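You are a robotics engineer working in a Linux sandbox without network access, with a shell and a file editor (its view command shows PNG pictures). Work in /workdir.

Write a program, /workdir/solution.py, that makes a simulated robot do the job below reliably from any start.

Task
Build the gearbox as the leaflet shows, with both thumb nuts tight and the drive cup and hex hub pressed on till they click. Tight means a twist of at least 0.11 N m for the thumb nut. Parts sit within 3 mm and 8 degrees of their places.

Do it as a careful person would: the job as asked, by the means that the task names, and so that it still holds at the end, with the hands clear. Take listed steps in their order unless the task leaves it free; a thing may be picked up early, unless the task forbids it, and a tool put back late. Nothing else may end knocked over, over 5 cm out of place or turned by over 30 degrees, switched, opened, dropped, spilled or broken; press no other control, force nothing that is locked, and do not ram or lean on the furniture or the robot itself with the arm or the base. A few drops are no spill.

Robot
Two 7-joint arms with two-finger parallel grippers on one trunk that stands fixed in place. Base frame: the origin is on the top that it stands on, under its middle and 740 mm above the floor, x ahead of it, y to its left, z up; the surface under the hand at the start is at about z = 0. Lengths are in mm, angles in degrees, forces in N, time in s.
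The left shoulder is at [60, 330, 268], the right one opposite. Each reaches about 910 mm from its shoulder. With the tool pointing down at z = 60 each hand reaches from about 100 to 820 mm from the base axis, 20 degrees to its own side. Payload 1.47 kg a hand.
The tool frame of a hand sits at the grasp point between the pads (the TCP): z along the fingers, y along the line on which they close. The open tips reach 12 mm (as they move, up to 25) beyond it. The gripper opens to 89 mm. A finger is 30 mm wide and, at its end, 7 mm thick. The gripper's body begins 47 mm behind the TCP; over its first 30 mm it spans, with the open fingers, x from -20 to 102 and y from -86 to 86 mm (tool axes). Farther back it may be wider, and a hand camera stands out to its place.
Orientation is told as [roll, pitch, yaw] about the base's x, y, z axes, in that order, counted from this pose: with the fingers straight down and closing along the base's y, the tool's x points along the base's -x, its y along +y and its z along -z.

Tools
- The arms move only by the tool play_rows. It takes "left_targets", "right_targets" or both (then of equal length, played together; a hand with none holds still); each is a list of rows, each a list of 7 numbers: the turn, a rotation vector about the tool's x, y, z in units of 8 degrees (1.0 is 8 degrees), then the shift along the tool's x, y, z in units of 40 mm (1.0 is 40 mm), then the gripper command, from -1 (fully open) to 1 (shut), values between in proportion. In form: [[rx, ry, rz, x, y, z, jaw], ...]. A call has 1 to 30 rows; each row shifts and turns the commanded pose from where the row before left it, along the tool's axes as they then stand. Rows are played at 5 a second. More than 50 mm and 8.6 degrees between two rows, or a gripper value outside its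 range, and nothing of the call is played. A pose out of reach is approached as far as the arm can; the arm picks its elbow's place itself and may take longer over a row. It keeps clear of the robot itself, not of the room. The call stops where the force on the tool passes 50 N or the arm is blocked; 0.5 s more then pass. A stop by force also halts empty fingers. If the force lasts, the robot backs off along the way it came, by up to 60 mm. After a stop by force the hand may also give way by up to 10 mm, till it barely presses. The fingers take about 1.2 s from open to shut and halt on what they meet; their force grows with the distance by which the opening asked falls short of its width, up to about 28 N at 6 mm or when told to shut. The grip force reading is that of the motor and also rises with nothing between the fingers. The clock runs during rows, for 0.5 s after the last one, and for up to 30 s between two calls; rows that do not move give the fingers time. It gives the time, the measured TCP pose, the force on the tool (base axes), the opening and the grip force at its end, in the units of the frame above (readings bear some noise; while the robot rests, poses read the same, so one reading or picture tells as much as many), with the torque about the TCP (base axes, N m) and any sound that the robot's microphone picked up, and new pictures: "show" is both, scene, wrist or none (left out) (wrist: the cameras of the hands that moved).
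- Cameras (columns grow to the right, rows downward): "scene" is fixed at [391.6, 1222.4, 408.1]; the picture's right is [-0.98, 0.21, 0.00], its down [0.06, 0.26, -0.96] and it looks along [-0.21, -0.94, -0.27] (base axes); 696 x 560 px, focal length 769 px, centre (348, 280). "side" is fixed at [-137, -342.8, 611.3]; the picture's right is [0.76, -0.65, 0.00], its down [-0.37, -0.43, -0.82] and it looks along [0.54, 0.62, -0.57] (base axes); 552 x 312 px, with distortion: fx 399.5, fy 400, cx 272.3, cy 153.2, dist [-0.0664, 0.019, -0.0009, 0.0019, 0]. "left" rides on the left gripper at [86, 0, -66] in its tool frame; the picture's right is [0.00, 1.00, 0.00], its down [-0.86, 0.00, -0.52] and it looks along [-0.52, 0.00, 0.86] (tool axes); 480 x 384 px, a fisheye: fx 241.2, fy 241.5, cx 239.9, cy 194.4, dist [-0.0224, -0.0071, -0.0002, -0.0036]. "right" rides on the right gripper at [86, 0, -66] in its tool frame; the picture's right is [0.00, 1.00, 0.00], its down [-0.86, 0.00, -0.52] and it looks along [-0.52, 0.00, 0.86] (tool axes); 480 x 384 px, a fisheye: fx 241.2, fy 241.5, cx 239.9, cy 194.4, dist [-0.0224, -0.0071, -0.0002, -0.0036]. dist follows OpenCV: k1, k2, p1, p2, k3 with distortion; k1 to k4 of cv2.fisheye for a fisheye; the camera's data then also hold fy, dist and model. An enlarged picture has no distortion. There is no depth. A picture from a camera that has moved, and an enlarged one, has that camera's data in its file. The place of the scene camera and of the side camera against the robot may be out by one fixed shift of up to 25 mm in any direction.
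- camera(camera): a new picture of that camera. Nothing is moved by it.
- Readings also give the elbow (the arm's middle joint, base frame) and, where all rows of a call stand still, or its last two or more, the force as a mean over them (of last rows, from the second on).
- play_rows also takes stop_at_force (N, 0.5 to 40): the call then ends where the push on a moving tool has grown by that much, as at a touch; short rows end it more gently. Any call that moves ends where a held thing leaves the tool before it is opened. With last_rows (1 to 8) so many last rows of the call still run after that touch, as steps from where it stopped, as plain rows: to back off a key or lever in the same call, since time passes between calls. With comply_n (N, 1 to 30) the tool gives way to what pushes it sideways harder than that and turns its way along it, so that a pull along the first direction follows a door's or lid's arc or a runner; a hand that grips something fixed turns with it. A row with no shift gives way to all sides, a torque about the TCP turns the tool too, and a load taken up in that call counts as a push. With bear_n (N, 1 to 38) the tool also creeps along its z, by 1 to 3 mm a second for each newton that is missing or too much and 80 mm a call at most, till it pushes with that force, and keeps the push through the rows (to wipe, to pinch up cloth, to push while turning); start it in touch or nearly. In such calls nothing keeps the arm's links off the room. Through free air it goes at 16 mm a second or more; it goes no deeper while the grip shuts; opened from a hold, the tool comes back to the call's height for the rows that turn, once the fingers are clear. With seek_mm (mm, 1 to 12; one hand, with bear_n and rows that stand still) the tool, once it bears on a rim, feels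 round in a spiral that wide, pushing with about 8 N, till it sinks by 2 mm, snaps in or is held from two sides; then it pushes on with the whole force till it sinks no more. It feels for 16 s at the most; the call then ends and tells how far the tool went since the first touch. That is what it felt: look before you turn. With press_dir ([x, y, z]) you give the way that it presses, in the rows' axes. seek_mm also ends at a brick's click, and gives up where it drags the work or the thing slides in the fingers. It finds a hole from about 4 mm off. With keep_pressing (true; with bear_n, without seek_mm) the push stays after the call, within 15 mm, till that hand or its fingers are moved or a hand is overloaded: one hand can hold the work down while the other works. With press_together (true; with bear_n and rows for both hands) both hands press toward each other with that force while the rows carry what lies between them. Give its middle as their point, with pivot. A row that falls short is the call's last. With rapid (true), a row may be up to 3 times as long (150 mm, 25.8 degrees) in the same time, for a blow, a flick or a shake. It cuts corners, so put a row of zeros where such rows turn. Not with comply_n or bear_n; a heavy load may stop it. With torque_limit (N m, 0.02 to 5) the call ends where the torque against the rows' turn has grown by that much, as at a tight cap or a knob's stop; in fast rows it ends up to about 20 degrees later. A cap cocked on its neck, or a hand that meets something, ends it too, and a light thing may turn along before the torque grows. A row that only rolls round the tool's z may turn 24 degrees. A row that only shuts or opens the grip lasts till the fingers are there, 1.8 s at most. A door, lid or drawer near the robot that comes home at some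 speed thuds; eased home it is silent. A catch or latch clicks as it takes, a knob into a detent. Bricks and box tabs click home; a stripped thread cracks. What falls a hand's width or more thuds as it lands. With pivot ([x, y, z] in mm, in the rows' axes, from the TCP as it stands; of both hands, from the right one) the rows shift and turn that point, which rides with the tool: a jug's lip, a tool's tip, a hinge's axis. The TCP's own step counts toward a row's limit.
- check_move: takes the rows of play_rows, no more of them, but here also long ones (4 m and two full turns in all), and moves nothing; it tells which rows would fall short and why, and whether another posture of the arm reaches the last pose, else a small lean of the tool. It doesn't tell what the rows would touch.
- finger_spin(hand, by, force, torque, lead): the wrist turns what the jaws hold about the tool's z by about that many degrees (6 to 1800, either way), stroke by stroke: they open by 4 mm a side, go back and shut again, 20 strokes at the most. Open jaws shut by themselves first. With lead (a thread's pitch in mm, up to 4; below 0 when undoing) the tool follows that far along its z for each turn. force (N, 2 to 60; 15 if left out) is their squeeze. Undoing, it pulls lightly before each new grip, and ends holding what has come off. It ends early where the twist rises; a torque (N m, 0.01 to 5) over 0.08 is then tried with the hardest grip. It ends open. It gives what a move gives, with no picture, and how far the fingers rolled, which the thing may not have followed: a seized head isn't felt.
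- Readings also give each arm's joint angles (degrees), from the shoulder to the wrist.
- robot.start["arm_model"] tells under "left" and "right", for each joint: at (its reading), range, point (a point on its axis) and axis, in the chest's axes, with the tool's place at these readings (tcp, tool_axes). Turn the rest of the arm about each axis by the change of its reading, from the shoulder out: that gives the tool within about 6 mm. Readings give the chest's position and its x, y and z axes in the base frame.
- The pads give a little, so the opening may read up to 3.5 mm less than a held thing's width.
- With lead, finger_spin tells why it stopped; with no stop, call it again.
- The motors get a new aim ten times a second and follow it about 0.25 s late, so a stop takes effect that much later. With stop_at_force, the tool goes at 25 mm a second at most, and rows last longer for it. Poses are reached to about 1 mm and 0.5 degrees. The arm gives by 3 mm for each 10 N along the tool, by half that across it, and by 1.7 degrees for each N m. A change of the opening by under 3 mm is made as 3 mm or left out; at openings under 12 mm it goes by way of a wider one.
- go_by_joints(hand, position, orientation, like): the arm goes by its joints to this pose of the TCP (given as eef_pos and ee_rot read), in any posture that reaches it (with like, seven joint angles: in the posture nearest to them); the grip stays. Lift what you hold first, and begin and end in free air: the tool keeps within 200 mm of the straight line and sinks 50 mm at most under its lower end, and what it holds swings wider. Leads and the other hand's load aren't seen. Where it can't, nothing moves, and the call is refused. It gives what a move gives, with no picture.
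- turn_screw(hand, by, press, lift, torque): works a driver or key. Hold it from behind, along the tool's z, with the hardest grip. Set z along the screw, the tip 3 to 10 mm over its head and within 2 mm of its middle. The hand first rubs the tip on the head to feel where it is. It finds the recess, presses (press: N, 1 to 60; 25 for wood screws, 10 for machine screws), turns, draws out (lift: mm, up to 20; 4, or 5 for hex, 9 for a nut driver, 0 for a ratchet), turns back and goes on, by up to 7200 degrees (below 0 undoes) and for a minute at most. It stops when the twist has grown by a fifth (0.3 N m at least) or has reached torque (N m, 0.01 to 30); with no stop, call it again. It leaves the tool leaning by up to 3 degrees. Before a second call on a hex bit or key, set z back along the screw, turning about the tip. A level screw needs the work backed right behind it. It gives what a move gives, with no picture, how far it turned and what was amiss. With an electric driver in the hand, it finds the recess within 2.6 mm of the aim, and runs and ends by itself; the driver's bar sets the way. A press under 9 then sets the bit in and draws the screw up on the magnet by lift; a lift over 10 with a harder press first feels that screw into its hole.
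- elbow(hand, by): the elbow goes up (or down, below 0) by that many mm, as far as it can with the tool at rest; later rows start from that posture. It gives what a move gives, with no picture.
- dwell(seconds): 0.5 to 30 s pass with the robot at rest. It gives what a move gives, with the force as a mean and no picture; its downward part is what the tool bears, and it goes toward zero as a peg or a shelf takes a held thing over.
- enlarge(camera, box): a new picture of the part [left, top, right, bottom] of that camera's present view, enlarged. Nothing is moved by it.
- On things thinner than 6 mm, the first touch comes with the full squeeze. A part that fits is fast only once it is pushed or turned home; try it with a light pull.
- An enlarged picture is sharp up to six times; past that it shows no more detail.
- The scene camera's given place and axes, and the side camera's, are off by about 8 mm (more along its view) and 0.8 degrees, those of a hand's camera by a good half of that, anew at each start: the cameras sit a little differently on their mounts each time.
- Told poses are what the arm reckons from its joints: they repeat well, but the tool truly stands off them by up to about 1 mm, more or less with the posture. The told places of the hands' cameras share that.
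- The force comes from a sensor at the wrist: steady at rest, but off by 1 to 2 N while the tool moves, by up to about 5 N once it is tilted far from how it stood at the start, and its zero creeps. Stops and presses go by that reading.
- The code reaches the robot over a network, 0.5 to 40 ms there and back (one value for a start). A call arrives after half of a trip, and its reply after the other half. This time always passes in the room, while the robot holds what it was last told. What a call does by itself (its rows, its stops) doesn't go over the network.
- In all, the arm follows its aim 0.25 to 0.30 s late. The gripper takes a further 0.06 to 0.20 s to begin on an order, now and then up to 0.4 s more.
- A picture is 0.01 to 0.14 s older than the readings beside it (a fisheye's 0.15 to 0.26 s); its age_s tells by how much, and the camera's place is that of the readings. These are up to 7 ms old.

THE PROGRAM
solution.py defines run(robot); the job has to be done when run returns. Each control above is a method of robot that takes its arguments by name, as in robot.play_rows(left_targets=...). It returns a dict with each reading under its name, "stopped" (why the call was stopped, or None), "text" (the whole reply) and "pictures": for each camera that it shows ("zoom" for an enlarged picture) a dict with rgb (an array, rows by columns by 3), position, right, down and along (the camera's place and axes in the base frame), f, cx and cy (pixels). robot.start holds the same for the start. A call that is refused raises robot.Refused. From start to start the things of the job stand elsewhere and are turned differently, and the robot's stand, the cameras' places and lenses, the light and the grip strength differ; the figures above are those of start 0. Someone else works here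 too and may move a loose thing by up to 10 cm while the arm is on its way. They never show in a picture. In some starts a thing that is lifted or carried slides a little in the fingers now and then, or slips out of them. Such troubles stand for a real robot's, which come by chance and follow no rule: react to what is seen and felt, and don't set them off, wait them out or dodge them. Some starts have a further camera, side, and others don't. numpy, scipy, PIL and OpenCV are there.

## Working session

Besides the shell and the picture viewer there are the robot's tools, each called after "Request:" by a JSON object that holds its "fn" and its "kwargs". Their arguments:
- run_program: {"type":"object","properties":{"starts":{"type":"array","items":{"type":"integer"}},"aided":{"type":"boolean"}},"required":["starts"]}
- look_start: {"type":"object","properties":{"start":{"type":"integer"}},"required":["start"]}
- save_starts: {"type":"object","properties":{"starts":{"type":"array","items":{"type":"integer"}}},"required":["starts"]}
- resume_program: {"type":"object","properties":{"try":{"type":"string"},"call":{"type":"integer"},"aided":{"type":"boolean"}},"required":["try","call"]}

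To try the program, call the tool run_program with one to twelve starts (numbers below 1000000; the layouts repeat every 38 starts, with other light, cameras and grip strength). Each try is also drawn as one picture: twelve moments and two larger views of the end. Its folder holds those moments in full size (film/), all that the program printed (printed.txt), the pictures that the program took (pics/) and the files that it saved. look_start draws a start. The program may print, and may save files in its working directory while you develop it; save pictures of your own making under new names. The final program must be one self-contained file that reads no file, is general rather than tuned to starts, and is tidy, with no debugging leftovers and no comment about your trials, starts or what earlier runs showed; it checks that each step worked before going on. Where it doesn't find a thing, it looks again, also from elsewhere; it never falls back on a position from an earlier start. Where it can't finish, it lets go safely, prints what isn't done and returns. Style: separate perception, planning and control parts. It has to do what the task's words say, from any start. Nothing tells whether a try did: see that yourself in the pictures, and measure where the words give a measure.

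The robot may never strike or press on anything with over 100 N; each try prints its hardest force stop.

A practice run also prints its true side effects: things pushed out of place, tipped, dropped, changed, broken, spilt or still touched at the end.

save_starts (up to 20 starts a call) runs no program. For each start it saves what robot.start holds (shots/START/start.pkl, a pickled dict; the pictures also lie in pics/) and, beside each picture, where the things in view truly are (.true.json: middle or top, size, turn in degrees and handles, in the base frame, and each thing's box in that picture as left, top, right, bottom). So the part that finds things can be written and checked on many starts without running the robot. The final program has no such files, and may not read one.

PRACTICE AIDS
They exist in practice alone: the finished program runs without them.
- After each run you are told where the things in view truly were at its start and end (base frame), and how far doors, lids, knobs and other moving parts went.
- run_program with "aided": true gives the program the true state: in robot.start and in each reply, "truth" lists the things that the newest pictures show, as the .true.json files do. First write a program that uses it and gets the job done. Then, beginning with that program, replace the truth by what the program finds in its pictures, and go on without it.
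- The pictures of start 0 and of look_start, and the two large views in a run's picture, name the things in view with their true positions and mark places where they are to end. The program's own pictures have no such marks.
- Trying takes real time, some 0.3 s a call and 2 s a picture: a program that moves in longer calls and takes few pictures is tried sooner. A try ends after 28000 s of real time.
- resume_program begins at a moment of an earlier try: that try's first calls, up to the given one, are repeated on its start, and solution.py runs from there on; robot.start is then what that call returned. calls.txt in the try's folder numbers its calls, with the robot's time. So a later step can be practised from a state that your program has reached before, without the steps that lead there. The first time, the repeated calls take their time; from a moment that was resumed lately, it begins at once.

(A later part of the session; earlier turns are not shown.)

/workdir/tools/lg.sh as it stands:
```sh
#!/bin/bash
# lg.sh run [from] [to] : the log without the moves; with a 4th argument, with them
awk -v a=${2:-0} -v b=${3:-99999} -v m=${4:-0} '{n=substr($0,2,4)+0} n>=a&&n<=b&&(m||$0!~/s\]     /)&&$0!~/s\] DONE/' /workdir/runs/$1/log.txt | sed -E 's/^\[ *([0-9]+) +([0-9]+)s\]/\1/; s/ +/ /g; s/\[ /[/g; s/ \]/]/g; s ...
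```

```bash
cd /workdir && bash tools/lg.sh 022_start8 | wc -l; bash tools/lg.sh 022_start8 | grep -v -E "measure|check_load|seated" | head -120
```

```text
190
2 STEP find the kit
9 leaflets [array([514.4, 631.5]), array([513.7, -98.5])]
10 leaflets [array([514.4, 631.5]), array([508.1, -102.4])]
12 identify base l [411.8 -54.4] 0.63 [409.1 -60.1 -6.3] t0.8 h-16.7 cpu 1
24 calibration [-0.17, 1.53, -8.31, -0.04, -0.06, 0.37] [407.0 -66.0 -0.] t0.0 h-16.7 miss 1.9
24 calibration [-0.2, 1.54, -8.34, -0.04, -0.05, 0.34] [407.0 -66.0 -0.] t0.0 h-16.7 miss 1.8
24 calibration [-0.2, 1.54, -8.34, -0.04, -0.05, 0.34] [407.0 -66.0 -0.] t0.0 h-16.7 miss 1.8
36 calibration [-1.11, -0.56, -9.7, -0.29, 0.25, -0.11] [407.4 -66.5 -0.] t0.0 h-16.5 miss 1.7
36 calibration [-1.08, -0.56, -9.71, -0.3, 0.24, -0.1] [407.4 -66.5 -0.] t0.0 h-16.5 miss 1.6
36 calibration [-1.09, -0.56, -9.71, -0.3, 0.24, -0.1] [407.4 -66.5 -0.] t0.0 h-16.5 miss 1.6
39 leaflets [array([514.4, 631.5]), array([513.2, -107.3])]
41 identify cover r [306.3 241.6] 0.73 [315.2 227.2 -0.2] t1.0 h115.6 cpu 1
42 identify gear rack r [245.7 -256.8] 0.88 [244.7 -257.1 0.1] t1.5 h90.6 cpu 1
43 identify bearing rack r [189.0 128.3] 0.62 [180.5 128.1 0.1] t0.7 h79.9 cpu 0
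44 identify output gear r [142.1 -249.] 0.74 [150.3 -244.1 -0.] t0.1 h7.3 cpu 1
45 identify cluster gear r [337.6 -335.] 0.75 [339.4 -332.7 -0.1] t0.2 h2.8 cpu 1
46 identify input gear r [224.2 -141.5] 0.73 [225.6 -141.8 -0.] t0.2 h0.3 cpu 0
47 identify drive cup r [273.1 -100.5] 0.64 [264.1 -98.6 7.8] t90.0 h-13.3 cpu 1
48 identify thumb nut r [472.5 44.2] 0.83 [471.1 43.6 -0.] t0.1 h0.0 cpu 0
49 identify thumb nut r [468.6 -282.3] 0.74 [468.1 -282.2 -0.] t0.3 h0.0 cpu 0
50 identify hex hub r [341.5 167.4] 0.46 [353.4 193.0 7.9] t88.0 h-168.7 cpu 1
51 identify bearing r [192.9 130.2] 0.76 [199.4 125.6 13.] t0.1 h0.0 cpu 1
52 identify bearing r [187.1 87.2] 0.78 [192.0 84.3 13.] t0.0 h0.0 cpu 1
53 identify bearing r [202.7 175.2] 0.76 [203.5 169.5 8.1] t0.5 h-0.0 cpu 1
54 identify bearing r [159.7 181.] 0.78 [165.4 174.1 13.] t0.2 h0.0 cpu 1
55 identify bearing r [151.9 138.] 0.77 [158.0 132.9 13.] t0.1 h0.0 cpu 1
56 identify bearing r [142.1 95.] 0.80 [150.6 91.7 13.] t0.1 h0.0 cpu 1
56 STEP bring the base within both hands' reach
56 STEP fit the IN bearing in the base
64 close_on the bearing left [193.5 87.2 40.7] lean 0 cost 0.8
70 load bearing 0.85 raw/used [1.2 -0.4 -0.9] [0.2 -0.3 0.1] 0.7
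73 lower IN bearing in the base True foot 6.8
77 STEP fit the middle bearing in the base
81 close_on the bearing left [200.6 128.4 40.8] lean 0 cost 0.9
87 load bearing 0.88 raw/used [0.0 -0.2 -0.1] [0.0 -0.1 -0.1] 0.4
90 lower middle bearing in the base True foot 7.2
94 STEP fit the OUT bearing in the base
98 close_on the bearing left [152.1 94.9 40.8] lean 0 cost 1.3
104 load bearing 0.84 raw/used [-1.6 0.9 1.] [-0.3 0.6 -0.3] 0.9
107 lower OUT bearing in the base True foot 7.6
111 STEP fit the input gear
115 close_on the input gear left [226.1 -139.8 64.7] lean 0 cost 1.0
121 load input gear 0.76 raw/used [0.0 -0.4 -0.2] [-0.0 -0.2 -0.2] 0.3
124 lower input gear True foot 5.5
128 STEP fit the cluster gear
135 close_on the cluster gear right [338.5 -330.9 54.5] lean 0 cost 0.6
141 load cluster gear 0.56 raw/used [-0.2 -0.1 -0.8] [-0.0 -0.1 -0.9] 0.5
144 lower cluster gear True foot 6.0
148 STEP fit the output gear
152 close_on the output gear right [155.3 -232.9 61.8] lean 30 cost 1.5
158 load output gear 0.70 raw/used [-0.4 -1.0 1.] [0.1 -0.7 0.4] 0.2
162 lower output gear True foot 5.1
170 STEP fit the cover
174 close_on the cover right [311.5 243.0 37.5] lean 0 cost 0.7
180 load cover 0.68 raw/used [-0.1 0.5 0.7] [0.0 0.3 0.6] 0.2
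184 lower cover True foot 10.2
188 STEP fit the IN thumb nut
192 close_on the thumb nut right [472.5 44.1 29.9] lean 0 cost 0.5
198 load thumb nut 0.76 raw/used [-1.1 -0.2 1.8] [-0.2 -0.1 0.9] 0.2
201 lower IN thumb nut True foot 47.0
205 STEP tighten the IN thumb nut
209 close_on the gearbox right [470.7 -88.1 73.1] lean 35 cost 2.1
217 close_on the thumb nut left [348.8 -51.6 76.4] lean 0 cost 0.2
230 STEP fit the OUT thumb nut
234 close_on the thumb nut right [467.2 -281.6 29.9] lean 0 cost 0.5
240 load thumb nut 0.76 raw/used [-1.3 0.1 1.3] [-0.2 0.1 0.2] 0.1
244 lower OUT thumb nut True foot 47.0
248 STEP tighten the OUT thumb nut
252 close_on the gearbox right [348.5 -52.4 76.6] lean 35 cost 1.4
259 close_on the thumb nut left [471.0 -87.1 76.8] lean 0 cost 0.8
272 STEP fit the IN bearing in the cover
277 close_on the bearing right [208.7 169.2 40.7] lean 0 cost 1.6
283 load bearing 0.89 raw/used [-1.2 -1.0 1.1] [-0.2 -0.7 0.2] 0.8
286 lower IN bearing in the cover True foot 40.1
290 STEP fit the middle bearing in the cover
294 close_on the bearing right [159.4 135.2 40.7] lean 0 cost 2.3
298 PRINT fit the middle bearing in the cover: the bearing left the fingers
299 PRINT fit the middle bearing in the cover: the right arm fell short
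303 identify bearing r [349.7 3.4] 0.83 [350.3 5.3 -0.] t0.1 h0.0 cpu 1
307 close_on the bearing right [352.7 5.5 27.7] lean 0 cost 0.6
313 load bearing 0.87 raw/used [-1.4 0.2 1.6] [-0.3 0.2 0.5] 0.9
316 lower middle bearing in the cover True foot 40.8
320 STEP fit the OUT bearing in the cover
324 close_on the bearing right [167.4 176.0 40.7] lean 0 cost 2.4
330 load bearing 0.84 raw/used [-1.5 0.6 2.] [-0.3 0.4 0.7] 1.0
333 lower OUT bearing in the cover True foot 40.2
337 STEP fit the drive cup
341 close_on the drive cup right [283.3 -100.9 31.9] lean 30 cost 1.9
347 load drive cup 0.60 raw/used [-1.6 0.4 1.5] [-1.2 0.3 0.9] 0.2
350 lower drive cup True foot 54.5
354 STEP press the drive cup home
431 STEP fit the hex hub
437 identify hex hub r [369.7 393.] 0.47 [360.0 387.6 7.9] t88.0 h-30.8 cpu 1
437 PRINT fit the hex hub: the hex hub is not where it was
437 PRINT fit the hex hub: neither hand can get at the hex hub
437 PRINT fit the hex hub: neither hand can get at the hex hub
437 PRINT fit the hex hub: neither hand can get at the hex hub
437 PRINT fit the hex hub: neither hand can get at the hex hub
437 GIVEN UP fit the hex hub
437 STEP take the hands away
440 PRINT Not done: fit the hex hub; press the hex hub home
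```

```bash
cd /workdir && cat tools/dev_tail.py; cat tools/pk.py; cat tools/b.sh
```

```text
# ---------------- development harness (not part of the final program) ----------------
import os, pickle, time, traceback
np.set_printoptions(suppress=True, precision=1, linewidth=200)
DEV = {"n": 0, "t0": time.time(), "k": 0}
def log(*a):
    DEV["f"].write(f"[{DEV['n']:4d} {time.time()-DEV['t0']:5.0f}s] " + " ".join(map(str, a)) + "\n"); DEV["f"].flush()
def ps(P):
    return f"{P[:3,3]} t{tilt_of(P):.1f} h{heading(P[:3,2 if tilt_of(P)>10 else 0]):.1f}"
class Spy:
    def __init__(s, robot): s.r = robot; s.Refused = robot.Refused; s.start = robot.start; s.truth = None
    def __getattr__(s, name):
        f = getattr(s.r, name)
        def g(**k):
            DEV["n"] += 1
            t = time.time()
            try: r = f(**k)
            except s.Refused as e:
                log("REFUSED", name, {a: b for a, b in k.items() if "targets" not in a}, e); raise
            if r.get("truth"): DEV["truth"] = r["truth"]
            if name in ("camera", "enlarge"):
                p = next(iter(r["pictures"].values())); DEV["pic"] = p
                return r
            h = k.get("hand") or ("left" if "left_targets" in k else "right" if "right_targets" in k else DEV.get("h", "left")); DEV["h"] = h
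            rows = k.get(h + "_targets", [])
            opt = {a: (round(b, 2) if isinstance(b, float) else b) for a, b in k.items() if "targets" not in a and a not in ("hand", "like", "position", "orientation", "seconds")}
            extra = re.findall(r"heard:[^\n]*|[^\n]*(?:short|reach)[^\n]*", r["text"])
            if name != "dwell" or DEV.get("turning"):
                log("   ", name[:5], h[0], len(rows) or "", opt or "", np.array(r[h + "_eef_pos"]), np.array(r[h + "_ee_rot"]), "w", r[h + "_grip_width"], "F", np.array(r[h + "_force"]), "Tz", r[h + "_ft_torque"][2], f"{time.time()-t:.0f}s", (r["stopped"] or "")[:90].replace("the force on the tool changed by as much as was asked", "FORCE"), extra or "")
            return r
        return g
def save(tag, view, items, blockers=()):
    os.makedirs("ov", exist_ok=True)
    DEV["k"] += 1
    im = np.clip(view.rgb * 1.2, 0, 255).astype(np.uint8)
    for shape, P in items:
        try:
            _, px, _ = drawn_edges(view, shape, inverse(view.pose) @ P, blockers, 2)
            for p in px: cv2.circle(im, tuple(int(round(x * 16)) for x in p), 10, (255, 0, 255), -1, cv2.LINE_AA, 4)
        except Exception as e: pass
    name = f"ov/{DEV['n']:04d}_{tag.replace(' ', '_')}"
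    cv2.imwrite(name + ".jpg", im[..., ::-1], [1, 88])
def keep(tag, **more):
    os.makedirs("pk", exist_ok=True)
    p = dict(DEV["pic"]); p["rgb"] = cv2.imencode(".png", np.asarray(p["rgb"], np.uint8))[1]
    J = DEV["job"]; B = J.bench
    pickle.dump(dict(pic=p, corr=J.eyes.corrections, things=[(t.kind.name, t.pose) for t in B.things], built={s.name: z for s, z in B.built.items()}, leaflets=B.leaflets, span=B.span,
                     arms={h: dict(tool=a.tool, joints=a.joints, width=a.width, load=a.load and (a.load.kind.name, a.load.hold.tool, a.load.hold.width)) for h, a in J.arms.items()}, truth=DEV.get("truth"), **more),
                open(f"pk/{DEV['n']:04d}_{tag.replace(' ', '_')}.pkl", "wb"))
def wrap_(cls, name, after=None, before=None):
    f = getattr(cls, name)
    def g(self, *a, **k):
        if before: before(self, *a, **k)
        t = time.process_time()
        r = f(self, *a, **k)
        DEV["cpu"] = time.process_time() - t
        if after: after(self, r, *a, **k)
        return r
    setattr(cls, name, g)
def a_close(s, v, hand, point, radius): DEV["view"] = v
def a_wide(s, v, hand): save("wide_" + hand, v, []); keep("wide", hand=hand)
def a_identify(s, thing, hand, kinds, point, askew):
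    fit = best_of(DEV["fits"]); kind = thing.kind if thing else kinds[0]; P = thing.pose if thing else fit.pose
    log("identify", kind.name, hand[0], point[:2], f"{fit.score:.2f}", ps(P) if thing else "-", f"cpu {DEV['cpu']:.0f}")
    save(f"id_{kind.name}_{fit.score:.2f}", DEV["view"], [(s.bench.model(kind).shape, P)]); keep("id", hand=hand, kind=kind.name, point=point)
def b_measure(s, hand, thing): DEV["was"] = thing.pose.copy()
def a_measure(s, r, hand, thing):
    v, fit = r
    log("measure", thing.kind.name, hand[0], f"{fit.score:.2f}", ps(fit.pose), "moved", fit.pose[:3, 3] - DEV["was"][:3, 3])
    save(f"me_{thing.kind.name}_{fit.score:.2f}", v, [(s.bench.model(thing.kind).shape, fit.pose)], s.blockers(v, s.bench.heart(thing), 60, thing)); keep("me", hand=hand, kind=thing.kind.name, was=DEV["was"])
def a_load(s, P, hand):
    arm = s.arms[hand]; G = arm.tool @ inverse(arm.load.hold.tool); m = arm.load.model
    log("load", arm.load.kind.name, f"{DEV['fit'].score:.2f}", *([None] if P is None else ["raw/used", *[apply(inverse(arm.tool), apply(Q, m.shape.middle)) - apply(inverse(arm.tool), apply(G, m.shape.middle)) for Q in (DEV["fit"].pose, P)], round(angle_between(P[:3, 2], G[:3, 2]), 1)]))
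    save(f"lo_{arm.load.kind.name}_{DEV['fit'].score:.2f}", DEV["view"], [(m.shape, DEV["fit"].pose)], fingers(arm.tool, arm.load.hold.width)); keep("lo", hand=hand)
def a_seated(s, z, hand, seat):
    fit = best_of(DEV["fits"]); f = inverse(s.bench.base.pose) @ fit.pose
    log("seated", seat.name, z and round(z, 2), f"{fit.score:.2f}", f[:3, 3] - (seat.x, 0, 0), f"t{tilt_of(f):.1f}")
    save(f"se_{seat.kind.name}_{fit.score:.2f}", DEV["view"], [(seat.kind.shape, fit.pose)], [(s.bench.stack(without=seat), s.bench.base.pose)]); keep("se", hand=hand, seat=seat.name)
_recognise = recognise
def recognise(*a, **k):
    DEV["fit"] = _recognise(*a, **k); DEV.setdefault("fits", []).append(DEV["fit"]); return DEV["fit"]
_cc = camera_correction
def camera_correction(s):
    r = _cc(s); log("calibration", np.round(six_of(r[0]), 2).tolist(), ps(r[1]), f"miss {r[2]:.1f}"); return r
wrap_(Eyes, "close", a_close); wrap_(Eyes, "wide", a_wide); wrap_(Eyes, "identify", a_identify, lambda s, *a: DEV.__setitem__("fits", [])); wrap_(Eyes, "measure", a_measure, b_measure)
wrap_(Eyes, "check_load", a_load); wrap_(Eyes, "seated_height", a_seated, lambda s, *a: DEV.__setitem__("fits", []))
wrap_(Eyes, "find_leaflets", lambda s, r, h: log("leaflets", [l[:2, 3] for l in s.bench.leaflets]))
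wrap_(Job, "attempt", lambda s, r, name, step: log("DONE" if r else "GIVEN UP", name), lambda s, name, step: log("STEP", name))
wrap_(Job, "close_on", None, lambda s, stop, w, what: log("close_on", what, stop.hand, stop.at.tool[:3, 3], f"lean {leans_of(stop.at.tool[None])[0]:.0f} cost {stop.cost:.1f}"))
wrap_(Job, "lower", lambda s, r, arm, seat, stop: log("lower", seat.name, r, f"foot {(arm.tool @ inverse(arm.load.hold.tool))[2,3]:.1f}"))
def print(*a):
    log("PRINT", *a); DEV.setdefault("printed", []).append(" ".join(map(str, a)))
_run_down = Job.run_down
def run_down(s, stop, arc):
    if SKIP_NUTS:
        s.close_on(stop, NUT.sections[0].width, "the thumb nut"); s.arms[stop.hand].roll(20, 20); return
    DEV["turning"] = 1; _run_down(s, stop, arc); DEV["turning"] = 0
Job.run_down = run_down
def run(robot):
    import builtins
    DEV["f"] = open("log.txt", "w")
    try:
        J = DEV["job"] = Job.__new__(Job); J.__init__(Spy(robot))
        if SKIP_NUTS:
            t = Job.tighten
            J.steps = [(n, (lambda s=s: s() or True) if n.startswith("tighten") else s) for n, s in J.steps if SKIP_NUTS == 1 or not n.startswith("tighten")]
        if UNTIL: J.steps = J.steps[:UNTIL]
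        J.run()
    except Exception:
        log(traceback.format_exc()); builtins.print(traceback.format_exc()[-300:])
    P = DEV.get("printed", [])
    builtins.print(f"{time.time()-DEV['t0']:.0f}s {DEV['n']} calls; {len(P)-1} troubles;", *(p[:110] for p in P[-2:]))
import sys; sys.path.insert(0,'/workdir/tools')
from vis import *
S=load(); np.set_printoptions(suppress=True,precision=2,linewidth=200)
KN={k.name:k for k in S.KINDS}; SN={s.name:s for s in S.SEATS}
class FakeArm:
    def __init__(s,d):
        s.tool,s.joints,s.width=d['tool'],d['joints'],d['width']
        s.load=d['load'] and S.Load(KN[d['load'][0]],KN[d['load'][0]],S.Hold(d['load'][1],d['load'][2]))
    shapes=S.Arm.shapes
def get(f):
    d=pickle.load(open(f,'rb')); d['pic']['rgb']=cv2.imdecode(d['pic']['rgb'],1); return d
def eyes(d):
    B=S.Bench(); B.things=[S.Thing(KN[k],P) for k,P in d['things']]; B.leaflets=d['leaflets']; B.span=d['span']
    for n,z in d['built'].items(): B.build(SN[n],z)
    E=S.Eyes(None,{h:FakeArm(a) for h,a in d['arms'].items()},B); E.corrections=dict(d['corr'])
    E.close=lambda h,p,r:E.view(h,d['pic']); E.wide=lambda h:E.view(h,d['pic'])
    return E
def files(run,pat='*'): return sorted(glob.glob(f'/workdir/runs/{run}/pk/{pat}.pkl'))
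def ps(P): return f"{P[:3,3]} tilt {S.tilt_of(P):.1f} xhead {S.heading(P[:3,0]):.1f}"
#!/bin/bash
# b.sh final | b.sh SKIP_NUTS UNTIL
cd /workdir
if [ "$1" = final ]; then cat src/*.py > solution.py
else cat src/*.py > solution.py; echo "SKIP_NUTS, UNTIL = $1, ${2:-0}" >> solution.py; cat tools/dev_tail.py >> solution.py; fi
python -c "import solution"; date
```

```bash
cd /workdir && ls runs/022_start8/ov | grep -E "hub|wide"; bash tools/lg.sh 022_start8 295 303 1; bash tools/lg.sh 022_start8 354 440 1 | head -100
```

```text
0009_wide_left.jpg
0010_wide_right.jpg
0011_wide_left.jpg
0013_wide_right.jpg
0039_wide_right.jpg
0040_wide_right.jpg
0050_id_hex_hub_0.46.jpg
0302_wide_right.jpg
0435_me_hex_hub_0.31.jpg
0436_wide_right.jpg
0437_id_hex_hub_0.47.jpg
295 play_ r 17 {'saf': 5} [160.0 135.0 40.8] [0.2 0.2 -89.8] w 33.5 F [0.4 -0.7 0.2] Tz 0.01 5s 
296 play_ r 1 [160.0 135.0 40.7] [0.2 0.2 -89.8] w 21.6 F [0.2 -0.7 0.2] Tz 0.01 2s 
297 play_ r 6 [159.9 135.5 116.1] [0.2 0.2 -89.8] w 21.6 F [0.3 -0.5 -0.1] Tz 0.0 3s 
298 go_by r [363.2 -3.3 139.8] [-0.4 0.2 -178.5] w 0.0 F [2.7 -2.0 0.4] Tz 0.01 4s stopped (right hand): the held thing left the tool
298 PRINT fit the middle bearing in the cover: the bearing left the fingers
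299 play_ r 4 [418.1 24.6 182.4] [-0.1 0.0 -159.] w 0.0 F [0.8 -0.5 0.1] Tz 0.0 2s 
299 PRINT fit the middle bearing in the cover: the right arm fell short
300 go_by r [253.1 -251.3 276.4] [-0.2 0.2 -159.9] w 0.0 F [0.4 -0.6 0.] Tz 0.0 3s 
303 identify bearing r [349.7 3.4] 0.83 [350.3 5.3 -0.] t0.1 h0.0 cpu 1
354 seated drive cup 50.26 0.64 [-1.6 1.2 50.3] t0.5
354 STEP press the drive cup home
355 play_ r 1 [384.0 -83.3 148.8] [1.0 60.4 -74.4] w 0.0 F [-0.8 -0.8 0.3] Tz -0.13 1s 
356 go_by r [377.5 -60.2 169.4] [-0.1 0.0 -89.8] w 0.0 F [0.3 -0.5 -0.2] Tz 0.01 3s 
358 measure base r 0.74 [407.7 -69.6 -0.8] t0.5 h-15.4 moved [-1.2 -3.8 -0.8]
359 play_ r 14 {'saf': 4} [377.9 -60.9 109.2] [-0.1 0.0 -89.7] w 0.0 F [0.4 -0.2 0.] Tz 0.01 6s 
360 play_ r 9 {'saf': 4} [378.4 -60.7 101.9] [-0.1 0.0 -89.7] w 0.0 F [0.3 -0.6 0.6] Tz 0.0 5s stopped in row 7 (right hand): FORCE; the 
361 play_ r 8 {'bear_n': 15} [380.7 -59.6 99.4] [0.2 0.2 -89.8] w 0.0 F [-1.6 -3.3 14.6] Tz 0.01 9s 
362 play_ r 8 {'bear_n': 25} [381.1 -58.4 94.9] [0.3 0.2 -89.8] w 0.0 F [-4.5 -5.3 24.6] Tz 0.01 15s ['heard: snap']
363 play_ r 7 [377.8 -60.5 142.4] [-0.1 -0.1 -89.8] w 0.0 F [0.5 -0.4 -0.2] Tz 0.0 5s 
364 play_ r 1 [377.8 -60.5 142.3] [-0.1 -0.2 -89.8] w 40.0 F [0.4 -0.4 0.] Tz -0.01 2s 
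365 measure base r 0.71 [408.9 -67.6 -0.7] t0.6 h-16.0 moved [1.3 2.0 0.1]
366 seated drive cup 47.01 0.60 [-0.9 1.1 47.] t0.4
367 play_ r 1 [377.8 -60.6 142.3] [-0.1 -0.2 -89.8] w 0.0 F [0.5 -0.4 -0.1] Tz -0.01 2s 
368 play_ r 2 [379.9 -58.9 168.8] [0.1 0.0 -90.3] w 0.0 F [0.3 -0.5 -0.4] Tz 0.0 1s 
370 measure base r 0.71 [408.9 -67.6 -0.7] t0.7 h-15.9 moved [-0.1 -0.1 0.]
371 play_ r 14 {'saf': 4} [379.4 -58.7 108.9] [0.1 0.0 -90.3] w 0.0 F [0.2 -0.5 0.] Tz 0.0 5s 
372 play_ r 9 {'saf': 4} [380.3 -58.2 95.2] [0.1 0.0 -90.3] w 0.0 F [0.3 -0.4 0.8] Tz 0.01 6s stopped in row 9 (right hand): FORCE; the 
373 play_ r 8 {'bear_n': 15} [381.0 -57.4 94.8] [0.3 0.0 -90.4] w 0.0 F [-1.5 -3.2 13.5] Tz 0.0 17s 
374 play_ r 8 {'bear_n': 25} [382.5 -55.9 94.8] [0.5 0.2 -90.3] w 0.0 F [-4.7 -4.3 24.8] Tz 0.01 19s 
375 play_ r 8 {'bear_n': 35} [383.6 -54.9 94.7] [0.7 0.3 -90.3] w 0.0 F [-5.7 -5.3 33.8] Tz 0.01 18s 
376 play_ r 7 [379.0 -59.1 136.6] [0.1 0.3 -90.3] w 0.0 F [0.3 -0.4 -0.1] Tz 0.01 9s 
377 play_ r 1 [379.0 -59.0 136.6] [0.1 0.3 -90.3] w 40.0 F [0.3 -0.3 -0.2] Tz 0.01 2s 
378 measure base r 0.72 [410.4 -66.0 -0.6] t0.6 h-16.0 moved [1.6 1.6 0.]
379 seated drive cup 46.3 0.56 [-0.9 -0.3 46.3] t0.4
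380 play_ r 1 [379.0 -59.0 136.5] [0.1 0.3 -90.3] w 0.0 F [0.3 -0.3 -0.2] Tz 0.0 2s 
381 play_ r 2 [380.8 -56.5 169.1] [0.0 -0.3 -89.8] w 0.0 F [0.4 -0.4 -0.3] Tz 0.0 1s 
383 measure base r 0.72 [410.4 -66.1 -0.6] t0.6 h-16.0 moved [-0.1 -0.1 0.]
384 play_ r 13 {'saf': 4} [381.0 -56.5 108.8] [-0.1 -0.3 -89.8] w 0.0 F [0.6 -0.6 0.1] Tz 0.01 5s 
385 play_ r 9 {'saf': 4} [381.9 -55.9 95.1] [0.0 -0.3 -89.8] w 0.0 F [0.6 -0.1 0.7] Tz 0.01 10s stopped in row 9 (right hand): FORCE; the 
386 play_ r 8 {'bear_n': 15} [382.9 -54.8 94.8] [0.2 -0.2 -89.9] w 0.0 F [-3.0 -2.8 15.8] Tz -0.01 21s 
387 play_ r 8 {'bear_n': 25} [383.8 -54.1 94.7] [0.4 -0.1 -89.9] w 0.0 F [-4.2 -3.6 24.4] Tz -0.02 18s 
388 play_ r 8 {'bear_n': 35} [385.0 -53.1 94.6] [0.5 -0.1 -89.8] w 0.0 F [-6.6 -5.5 34.1] Tz -0.01 18s 
389 play_ r 7 [380.9 -56.4 136.2] [0.1 0.0 -89.9] w 0.0 F [0.4 -0.5 0.] Tz 0.01 8s 
390 play_ r 1 [380.9 -56.4 136.1] [0.1 0.0 -89.9] w 40.0 F [0.6 -0.4 0.1] Tz 0.01 1s 
391 measure base r 0.74 [411.9 -64.9 -0.4] t1.1 h-16.2 moved [1.5 1.2 0.2]
392 seated drive cup 45.82 0.60 [-0.4 -0.8 45.8] t0.5
393 play_ r 1 [380.9 -56.4 136.1] [0.1 0.0 -89.9] w 0.0 F [0.6 -0.5 0.1] Tz 0.01 2s 
394 play_ r 3 [381.7 -54.7 169.] [0.2 0.0 -104.8] w 0.0 F [0.4 -0.5 0.] Tz 0.0 2s 
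396 measure base r 0.74 [411.8 -65.0 -0.4] t0.9 h-16.3 moved [-0.1 -0.1 -0.1]
397 play_ r 15 {'saf': 4} [382.1 -55.4 108.9] [0.1 -0.2 -120.] w 0.0 F [0.3 -0.5 0.1] Tz 0.0 4s 
398 play_ r 9 {'saf': 4} [382.5 -54.7 95.] [0.1 0.0 -120.] w 0.0 F [0.1 -0.8 3.5] Tz 0.01 7s 
399 play_ r 8 {'bear_n': 15} [384.1 -54.2 94.9] [0.2 0.1 -120.] w 0.0 F [-3.4 -2.1 15.8] Tz 0.0 20s 
400 play_ r 8 {'bear_n': 25} [384.9 -53.3 94.6] [0.3 0.2 -120.] w 0.0 F [-4.6 -4.0 24.9] Tz -0.01 18s 
401 play_ r 8 {'bear_n': 35} [386.0 -52.1 94.7] [0.4 0.3 -120.] w 0.0 F [-6.5 -5.6 34.4] Tz -0.01 22s 
402 play_ r 7 [382.3 -55.6 136.8] [0.0 -0.4 -120.] w 0.0 F [0.6 -0.4 0.] Tz 0.0 6s 
403 play_ r 1 [382.3 -55.6 136.7] [0.0 -0.4 -120.] w 40.0 F [0.6 -0.5 0.] Tz 0.0 1s 
404 measure base r 0.75 [413.6 -63.3 -0.6] t0.8 h-16.7 moved [1.8 1.6 -0.2]
405 seated drive cup 48.27 0.65 [0.1 1.5 48.3] t0.8
406 play_ r 1 [382.2 -55.6 136.6] [0.0 -0.4 -120.] w 0.0 F [0.6 -0.4 -0.2] Tz 0.0 1s 
407 play_ r 3 [384.2 -53.1 169.7] [-0.2 0.1 -135.] w 0.0 F [0.3 -0.4 -0.1] Tz 0.0 1s 
409 measure base r 0.76 [413.5 -63.4 -0.5] t0.7 h-16.8 moved [-0.1 -0.1 0.1]
410 play_ r 16 {'saf': 4} [384.6 -53.8 109.8] [-0.2 0.0 -149.9] w 0.0 F [0.5 -0.5 0.3] Tz 0.01 4s 
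411 play_ r 9 {'saf': 4} [384.9 -53.1 95.1] [-0.2 0.1 -149.9] w 0.0 F [0.1 -0.7 0.6] Tz 0.01 7s stopped in row 9 (right hand): FORCE; the 
412 play_ r 8 {'bear_n': 15} [386.1 -52.0 95.] [-0.2 0.4 -149.9] w 0.0 F [-2.0 -2.3 14.9] Tz -0.01 15s 
413 play_ r 8 {'bear_n': 25} [387.1 -51.0 94.8] [-0.2 0.4 -149.9] w 0.0 F [-4.8 -4.4 24.7] Tz -0.01 19s 
414 play_ r 8 {'bear_n': 35} [388.0 -50.1 94.8] [-0.1 0.6 -149.9] w 0.0 F [-6.5 -5.8 34.1] Tz -0.01 16s 
415 play_ r 7 [384.4 -53.5 136.4] [0.0 0.1 -150.] w 0.0 F [0.5 -0.5 -0.3] Tz 0.0 8s 
416 play_ r 1 [384.4 -53.5 136.4] [0.0 0.1 -150.] w 40.0 F [0.5 -0.4 -0.3] Tz 0.01 2s 
417 measure base r 0.75 [415.7 -61.3 -0.5] t0.8 h-17.4 moved [2.3 2.1 -0.]
418 seated drive cup 46.26 0.66 [0.1 -0.3 46.3] t0.2
419 play_ r 1 [384.4 -53.5 136.3] [0.0 0.1 -150.] w 0.0 F [0.5 -0.4 -0.3] Tz 0.0 2s 
420 play_ r 3 [387.0 -51.9 169.7] [-0.1 0.2 -164.9] w 0.0 F [0.4 -0.5 -0.1] Tz 0.0 1s 
422 measure base r 0.74 [416.4 -60.8 -0.1] t0.1 h-17.0 moved [0.7 0.5 0.4]
423 play_ r 16 {'saf': 4} [386.7 -52.1 109.3] [0.0 0.1 -179.7] w 0.0 F [0.6 -0.5 0.1] Tz 0.01 4s 
424 play_ r 9 {'saf': 4} [386.8 -51.7 95.] [-0.1 0.2 -179.7] w 0.0 F [0.5 -0.3 2.8] Tz 0.02 5s 
425 play_ r 8 {'bear_n': 15} [387.9 -50.6 94.9] [-0.1 0.3 -179.8] w 0.0 F [-2.5 -2.8 14.4] Tz 0.0 20s 
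426 play_ r 8 {'bear_n': 25} [389.3 -49.3 94.9] [-0.2 0.4 -179.8] w 0.0 F [-4.7 -4.5 23.6] Tz 0.0 17s 
427 play_ r 8 {'bear_n': 35} [390.3 -48.3 94.7] [-0.4 0.6 -179.7] w 0.0 F [-6.2 -5.8 34.4] Tz 0.0 13s 
428 play_ r 7 [386.3 -51.9 137.1] [-0.3 -0.1 -179.8] w 0.0 F [0.2 -0.4 0.] Tz 0.01 7s 
429 play_ r 1 [386.3 -51.9 137.] [-0.3 -0.1 -179.8] w 40.0 F [0.2 -0.5 0.] Tz 0.01 1s 
430 measure base r 0.77 [417.5 -59.5 -0.3] t0.9 h-17.7 moved [1.2 1.3 -0.2]
431 seated drive cup 44.53 0.69 [-0.6 -1.1 44.5] t0.2
431 STEP fit the hex hub
432 play_ r 1 [386.3 -51.9 137.] [-0.3 -0.1 -179.8] w 30.8 F [0.2 -0.4 0.1] Tz 0.01 1s 
433 go_by r [335.7 189.7 107.4] [0.0 -28.0 11.3] w 30.8 F [0.4 -0.5 -0.1] Tz 0.05 3s 
435 measure hex hub r 0.31 [349.1 190.2 7.2] t86.7 h-169.8 moved [-4.3 -2.9 -0.8]
437 identify hex hub r [369.7 393.] 0.47 [360.0 387.6 7.9] t88.0 h-30.8 cpu 1
437 PRINT fit the hex hub: the hex hub is not where it was
437 PRINT fit the hex hub: neither hand can get at the hex hub
437 PRINT fit the hex hub: neither hand can get at the hex hub
437 PRINT fit the hex hub: neither hand can get at the hex hub
437 PRINT fit the hex hub: neither hand can get at the hex hub
437 GIVEN UP fit the hex hub
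437 STEP take the hands away
438 go_by r [543.4 -364.4 257.5] [15.9 -12.0 -122.8] w 30.8 F [0.9 -0.5 0.2] Tz -0.01 17s 
439 go_by r [224.2 -615.3 350.] [-0.2 0.2 119.7] w 30.8 F [0.3 -0.4 0.1] Tz 0.02 3s 
440 PRINT Not done: fit the hex hub; press the hex hub home
```

```bash
cd /workdir && cat tools/pm.py; python - <<'E'
import cv2, numpy as np
fs=['0040_wide_right','0050_id_hex_hub_0.46','0435_me_hex_hub_0.31','0436_wide_right','0437_id_hex_hub_0.47']
ims=[cv2.imread(f'runs/022_start8/ov/{f}.jpg') for f in fs]
ims=[cv2.resize(i,(int(i.shape[1]*480/i.shape[0]),480)) for i in ims]
r1=np.hstack(ims[:3]); r2=np.hstack(ims[3:]); r2=np.pad(r2,((0,0),(0,r1.shape[1]-r2.shape[1]),(0,0)))
cv2.imwrite('v/a.png',np.vstack([r1,r2]))
E
```

```text
import sys,pickle
from PIL import Image, ImageDraw
import numpy as np
def sheet(ims,out,cols=4,size=None,labels=None,gain=1.0):
    ims=[Image.fromarray(np.clip(np.asarray(i,float)*gain,0,255).astype(np.uint8)) for i in ims]
    if size: ims=[i.resize((size,int(i.height*size/i.width)),Image.LANCZOS) for i in ims]
    w=max(i.width for i in ims);h=max(i.height for i in ims); rows=(len(ims)+cols-1)//cols
    M=Image.new('RGB',(w*cols,h*rows)); d=ImageDraw.Draw(M)
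    for k,i in enumerate(ims):
        M.paste(i,((k%cols)*w,(k//cols)*h))
        if labels: d.text(((k%cols)*w+3,(k//cols)*h+3),str(labels[k]),fill=(255,255,0))
    M.save(out)
if __name__=='__main__':
    P=pickle.load(open(sys.argv[1]+'/pics.pkl','rb')); cols=int(sys.argv[2]); size=int(sys.argv[3]) or None
    idx=[]
    for a in sys.argv[4:]:
        idx+=list(range(int(a.split('-')[0]),int(a.split('-')[1])+1)) if '-' in a else [int(a)]
    idx=[i for i in idx if i<len(P)]
    sheet([P[i]['rgb'] for i in idx],'/workdir/v/a.png',cols,size,[f"{i} {P[i]['tag']}" for i in idx],1.3)
```

View /workdir/v/a.png

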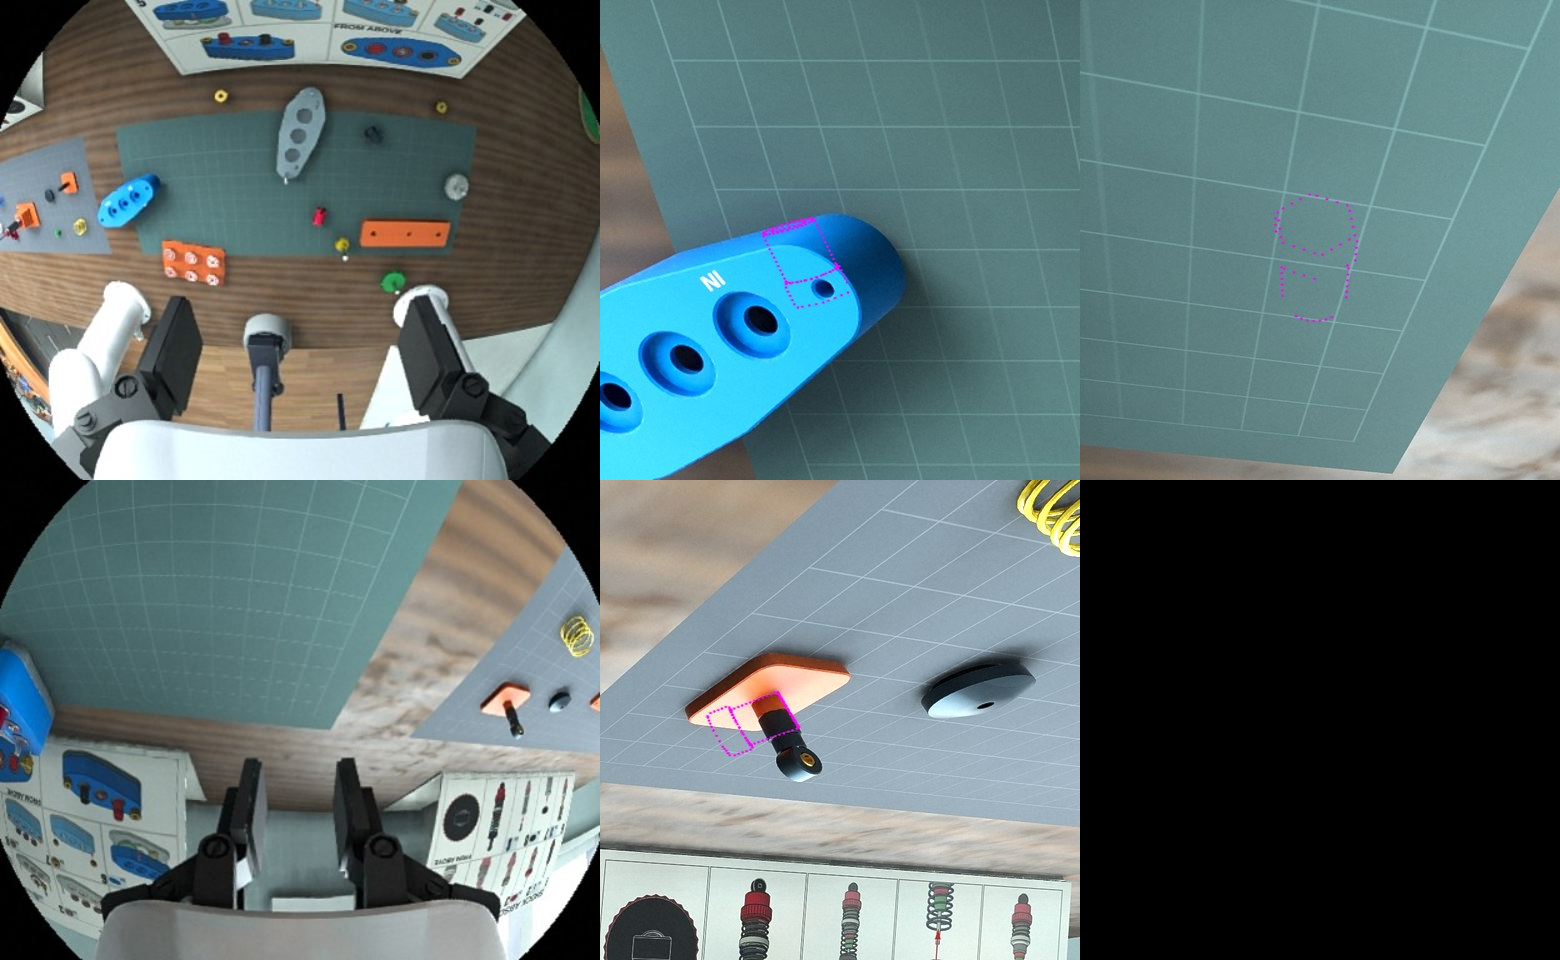

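```bash
cd /workdir && cat src/20_view.py src/25_chart.py
```

```text
# ======================================================================================
# Perception: pictures, and fitting a shape to their edges
# ======================================================================================

class View:
    """A picture together with its camera."""

    def __init__(self, picture, correction=np.eye(4)):
        axes = np.column_stack([picture[key] for key in ("right", "down", "along")])
        self.told = pose(picture["position"], Rotation.from_matrix(axes).as_matrix())
        self.pose = self.told @ correction
        self.rgb = np.asarray(picture["rgb"], np.float32)
        self.smooth = cv2.GaussianBlur(self.rgb, (0, 0), 0.8)
        self.height, self.width = self.rgb.shape[:2]
        self.focal = np.array([picture["f"], picture.get("fy", picture["f"])], float)
        self.centre = np.array([picture["cx"], picture["cy"]], float) - 0.5
        self.model, self.dist = picture.get("model"), picture.get("dist")
        grain = np.linalg.norm(self.smooth[::4, 2::4] - self.smooth[::4, :-2:4], axis=2)
        self.grain = max(0.4, float(np.median(grain)) / 2)
        self.maps = {}

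    @property
    def eye(self):
        return self.pose[:3, 3]

    def pixels(self, local):
        """Where points given in the camera's frame show."""
        if self.model == "fisheye":
            off = np.maximum(np.hypot(local[..., 0], local[..., 1]), 1e-9)
            angle = np.minimum(np.arctan2(off, local[..., 2]), 1.45)
            bent = angle * (1 + sum(k * angle ** (2 * i + 2) for i, k in enumerate(self.dist)))
            flat = local[..., :2] * (bent / off)[..., None]
        else:
            flat = local[..., :2] / np.maximum(local[..., 2:], 1e-3)
        return flat * self.focal + self.centre

    def project(self, points):
        return self.pixels(apply(inverse(self.pose), points))

    def inside(self, pixels, border=2):
        return np.all((pixels >= border)
                      & (pixels < np.array([self.width, self.height]) - 1 - border), axis=-1)

    def scale_at(self, point):
        """Pixels for each mm at this point, in an enlarged picture."""
        return self.focal[0] / max(30.0, (point - self.eye) @ self.pose[:3, 2])

    def sample(self, pixels):
        pixels = np.asarray(pixels, np.float32)
        return cv2.remap(self.smooth, pixels[..., 0], pixels[..., 1], cv2.INTER_LINEAR,
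                         borderMode=cv2.BORDER_REPLICATE)

    def edge_maps(self, shrink):
        """How strong an edge the shrunk picture has at each pixel, for eight directions."""
        if shrink in self.maps:
            return self.maps[shrink]
        small = cv2.resize(self.rgb, None, fx=shrink, fy=shrink, interpolation=cv2.INTER_AREA)
        small = cv2.GaussianBlur(np.log(small + 25), (0, 0), 0.7)
        dx, dy = (cv2.Sobel(small, cv2.CV_32F, *order) / 8 for order in ((1, 0), (0, 1)))
        maps = []
        for cos, sin in polygon(16, 1.0)[:8].astype(np.float32):
            across = np.linalg.norm(cos * dx + sin * dy, axis=2)
            along = np.linalg.norm(cos * dy - sin * dx, axis=2)
            strength = np.maximum(across - along, 0) ** 2
            strength /= strength + 0.04 ** 2
            maps.append(cv2.GaussianBlur(strength, (0, 0), 0.7)
                        - 0.7 * cv2.GaussianBlur(strength, (0, 0), 4))
        self.maps[shrink] = np.array(maps)
        return self.maps[shrink]


def drawn_edges(view, shape, local, blockers=(), every=1):
    """The edge points of a shape at this pose in the camera's frame that show in the view.

    Gives the points, their pixels and the edges' normals in the picture.
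    """
    edges = shape.seen_edges(inverse(local)[:3, 3], every)
    points = apply(local, edges[:, :3])
    pixels = view.pixels(points)
    along = view.pixels(points + 0.1 * edges[:, 3:] @ local[:3, :3].T) - pixels
    keep = view.inside(pixels, 4)
    for other, where in blockers:
        to_other = inverse(where) @ view.pose
        keep[keep] = ~other.hides(apply(to_other, points[keep]), to_other[:3, 3], margin=0.4)
    return edges[keep, :3], pixels[keep], unit(along[keep, ::-1] * (1, -1))


def nearest_edges(view, pixels, normals, reach):
    """For each pixel, the offset along its normal to a picture edge, and that edge's worth."""
    steps = np.arange(-np.ceil(2 * reach) - 2, np.ceil(2 * reach) + 2.5, 1.0)
    line = pixels[:, None] + normals[:, None] * steps[:, None]
    side = 1.5 * normals[:, None, ::-1] * (1, -1)
    before, after = view.sample(line - side), view.sample(line + side)
    colours = (before + view.sample(line) + after) / 3
    slope = np.linalg.norm(colours[:, 2:] - colours[:, :-2], axis=2) / 2
    askew = np.linalg.norm(after - before, axis=2)[:, 2:-2] / 3
    left, middle, right = slope[:, :-2], slope[:, 1:-1], slope[:, 2:]
    peak = (middle >= left) & (middle > right) & (askew < 0.7 * middle)
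    worth = peak * middle ** 2 / (middle ** 2 + (2.5 * view.grain) ** 2)
    rank = worth * middle ** 0.35 * np.exp(-0.5 * (steps[2:-2] / reach) ** 2)
    best = np.arange(len(pixels)), rank.argmax(axis=1)
    bend = np.minimum(left[best] - 2 * middle[best] + right[best], -1e-6)
    offset = steps[2:-2][best[1]] + np.clip(0.5 * (left[best] - right[best]) / bend, -0.5, 0.5)
    return offset, worth[best]


@dataclass
class Fit:
    """A fitted pose, and the share of its edges that the picture bears out."""
    pose: np.ndarray
    score: float


@dataclass(frozen=True, eq=False)
class Doubt:
    """How far a guess may be off: shifts along three axes and turns about them."""
    shifts: tuple
    turns: tuple
    axes: np.ndarray = field(default_factory=lambda: np.eye(3))

    def information(self, free_axis):
        covariance = np.diag(np.square(self.shifts + self.turns)).astype(float)
        covariance[3:, 3:] += 30 ** 2 * np.outer(free_axis @ self.axes, free_axis @ self.axes)
        return np.linalg.inv(covariance)


def fit_shape(view, shape, guess, doubt, blockers, spins=False):
    """Moves a guessed pose till the shape's edges lie on those of the picture."""
    frame = pose(apply(guess, shape.middle), doubt.axes)
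    rest, camera = inverse(frame) @ guess, inverse(view.pose) @ frame
    prior = doubt.information(guess[:3, 2] * spins)
    change, score = np.zeros(6), 0.0
    for reach in (1.1, 0.7, 0.5, 0.3, 0.2, 0.15):
        points, pixels, normals = drawn_edges(view, shape, camera @ nudge(change) @ rest, blockers)
        if len(points) < 25:
            return Fit(guess, 0.0)
        points = apply(rest, points)
        width = max(1.2, reach * view.scale_at(frame[:3, 3]))
        offset, worth = nearest_edges(view, pixels, normals, width)

        def misses(six):
            moved = view.pixels(apply(camera @ nudge(six), points))
            return np.sum((moved - pixels) * normals, axis=1) - offset

        slopes = np.column_stack([(misses(change + 0.01 * e) + offset) / 0.01 for e in np.eye(6)])
        matched = change
        for _ in range(5):
            now = slopes @ (change - matched) - offset
            weight = worth / (1 + (now / (0.6 * width)) ** 2) ** 2 / (2.5 * width) ** 2
            normal = slopes.T @ (slopes * weight[:, None]) + prior
            change = change - np.linalg.solve(normal, slopes.T @ (weight * now) + prior @ change)
        score = float(np.mean(worth * np.exp(-0.5 * (misses(change) / (0.8 * width)) ** 2)))
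    return Fit(frame @ nudge(change) @ rest, score)


def best_of(fits):
    return max(fits, key=lambda fit: fit.score)


def sweep(view, shape, guesses, reach, cell, blockers, plane):
    """Slides each guessed pose over a plane to where its edges match best; the best come first."""
    shrink = min(1.0, round(1 / (cell * view.scale_at(apply(guesses[0], shape.middle))), 2))
    maps = view.edge_maps(shrink)
    steps = np.arange(-int(reach / cell / 1.2), reach / cell / 1.2) * cell * 1.2
    slides = np.stack(np.meshgrid(steps, steps), axis=-1).reshape(-1, 2)
    slides = slides[np.hypot(*slides.T) <= reach] @ plane
    moves = (slides @ view.pose[:3, :3]).astype(np.float32)
    every = max(2, int(shape.size / 9))
    fits = []
    for guess in guesses:
        local = inverse(view.pose) @ guess
        points, _, normals = drawn_edges(view, shape, local, blockers, every)
        if len(points) >= 15:
            way = np.round(np.arctan2(normals[:, 1], normals[:, 0]) / np.pi * 8).astype(int) % 8
            pixels = view.pixels(apply(local, points).astype(np.float32) + moves[:, None])
            column, row = (np.clip((pixels[..., i] + 0.5) * shrink, 0, maps.shape[2 - i] - 1).astype(int)
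                           for i in (0, 1))
            scores = maps[way, row, column].sum(axis=1) / (len(points) + 10)
            fits.append(Fit(pose(slides[scores.argmax()]) @ guess, float(scores.max())))
    return sorted(fits, key=lambda fit: -fit.score)


def rivals(kind, fits, count, apart):
    """Of these ranked fits, the first few at each tilt that differ in the way they point."""
    ways = {}
    for fit in fits:
        others = ways.setdefault(round(tilt_of(fit.pose) / 20), [])
        way = fit.pose[:3, 2 if kind.round else 0]
        if (fit.score > 0.5 * fits[0].score and len(others) < count
                and all(angle_between(way, other) >= apart for other in others)):
            others.append(way)
            yield fit


def recognise(view, kind, guesses, reach, doubt, blockers):
    """The best fit of a part within reach of any guess, along the first two axes of the doubt."""
    plane = doubt.axes.T[:2]
    roughs = sweep(view, kind.plain, guesses, reach, np.clip(kind.shape.size / 30, 0.6, 1.5), blockers, plane)
    detailed = kind.round and kind.period > 0
    if detailed:
        phases = [turn("z", angle) for angle in np.arange(0, kind.period, min(kind.period / 3, 20))]
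        roughs = [fit for rough in rivals(kind, roughs, 8, 0)
                  for fit in sweep(view, kind.shape, [rough.pose @ phase for phase in phases], 4.0, 0.5,
                                   blockers, plane)[:1]]
        roughs.sort(key=lambda fit: -fit.score)
    fits = [fit_shape(view, kind.shape, rough.pose, doubt, blockers, detailed)
            for rough in list(rivals(kind, roughs, 3, 4 if detailed else 15))[:5]]
    return best_of(fits + [Fit(guesses[0], 0.0)])


def orientations(kind, tilts):
    """The tilts and yaws at which to try a part."""
    if not kind.round:
        return [(0, yaw) for yaw in np.arange(0, kind.period or 360, 4)]
    return [(tilt, yaw) for tilt in tilts for yaw in (range(0, 360, 12) if tilt % 180 else (0,))]


class Chart:
    """A wide picture laid flat on the bench, where things are spotted by their colour."""
    CELL = 2.0

    def __init__(self, view):
        self.eye = view.eye
        x, y = np.meshgrid(np.arange(-60, 660, self.CELL), self.eye[1] + np.arange(-520, 520, self.CELL),
                           indexing="ij")
        self.points = np.dstack([x, y, 0 * x])
        pixels = view.project(self.points)
        self.rgb = view.sample(pixels)
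        self.seen = view.inside(pixels) & (np.linalg.norm(pixels - view.centre, axis=2) < view.focal[0])
        self.hue, self.saturation, _ = cv2.split(cv2.cvtColor(self.rgb / 255, cv2.COLOR_RGB2HSV))

    def likeness(self, colour, radius):
        def within(values, bounds, softness):
            return np.clip(1 + np.minimum(values - bounds[0], bounds[1] - values) / softness, 0, 1)

        grey = self.rgb.mean(axis=2)
        around = cv2.medianBlur(grey.astype(np.uint8), 2 * int(np.clip(2.5 * radius, 14, 60)) + 1)
        middle = np.mean(colour.hue)
        return (self.seen * within(middle + wrap(self.hue - middle), colour.hue, 10)
                * within(self.saturation, colour.saturation, 0.1)
                * within(grey / (around + 0.5), colour.brightness, 0.25)).astype(np.float32)

    def spots(self, kind):
        """Points of the bench behind which a thing of this kind may show; the likeliest come first."""
        radius = max(solid.radius for solid in kind.plain.solids) / self.CELL
        likeness = self.likeness(kind.colour, radius)
        patch = (cv2.GaussianBlur(likeness, (0, 0), 0.55 * radius)
                 - cv2.GaussianBlur(likeness, (0, 0), 1.4 * radius))
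        peaks = (patch == ndimage.maximum_filter(patch, int(2 * radius) + 1)) & (patch > 0.06)
        return self.points[peaks][np.argsort(-patch[peaks])]

    def leaflets(self):
        """The poses of the leaflets, from the straight edges at which they stand on the bench."""
        back = int(np.searchsorted(self.points[:, 0, 0], 400))
        cool = np.log(self.rgb[back:, :, 1:].sum(axis=2) + 10)
        paper = ((cool[4:] - cool[:-4] > 0.35) & (self.saturation[back + 4:] < 0.3) & self.seen[back + 4:])
        paper = ndimage.binary_opening(paper, np.ones((1, 5)))
        columns = np.flatnonzero(paper.any(axis=0))
        front = self.points[back + 3 + paper.argmax(axis=0)[columns], columns, :2]
        poses = []
        while len(front) * self.CELL > 160:
            runs = []
            for slope in np.tan(np.radians(np.arange(-12, 12.5, 0.75))):
                offsets = front[:, 0] - slope * front[:, 1]
                near = np.abs(offsets - offsets[:, None]) < 3
                line = front[near[near.sum(axis=1).argmax()]]
                runs += np.split(line, np.flatnonzero(np.diff(line[:, 1]) > 150) + 1)
            edge = max(runs, key=len)
            if len(edge) * self.CELL < 160:
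                break
            near, far = sorted(edge[[0, -1], 1], key=lambda y: abs(y - self.eye[1]))
            middle = near + np.sign(far - near) * max(LEAFLET_WIDTH, abs(far - near)) / 2
            slope, offset = np.polyfit(edge[:, 1], edge[:, 0], 1)
            poses.append(shift(offset + slope * middle, middle)
                         @ turn("xz", (90, -np.degrees(np.arctan(slope)))))
            front = front[np.abs(front[:, 1] - middle) > LEAFLET_WIDTH / 2 + 10]
        return poses


def on_ray(eye, point, height):
    """Where the line of sight through a point passes this height."""
    return eye + (point - eye) * (height - eye[2]) / (point[2] - eye[2])
```

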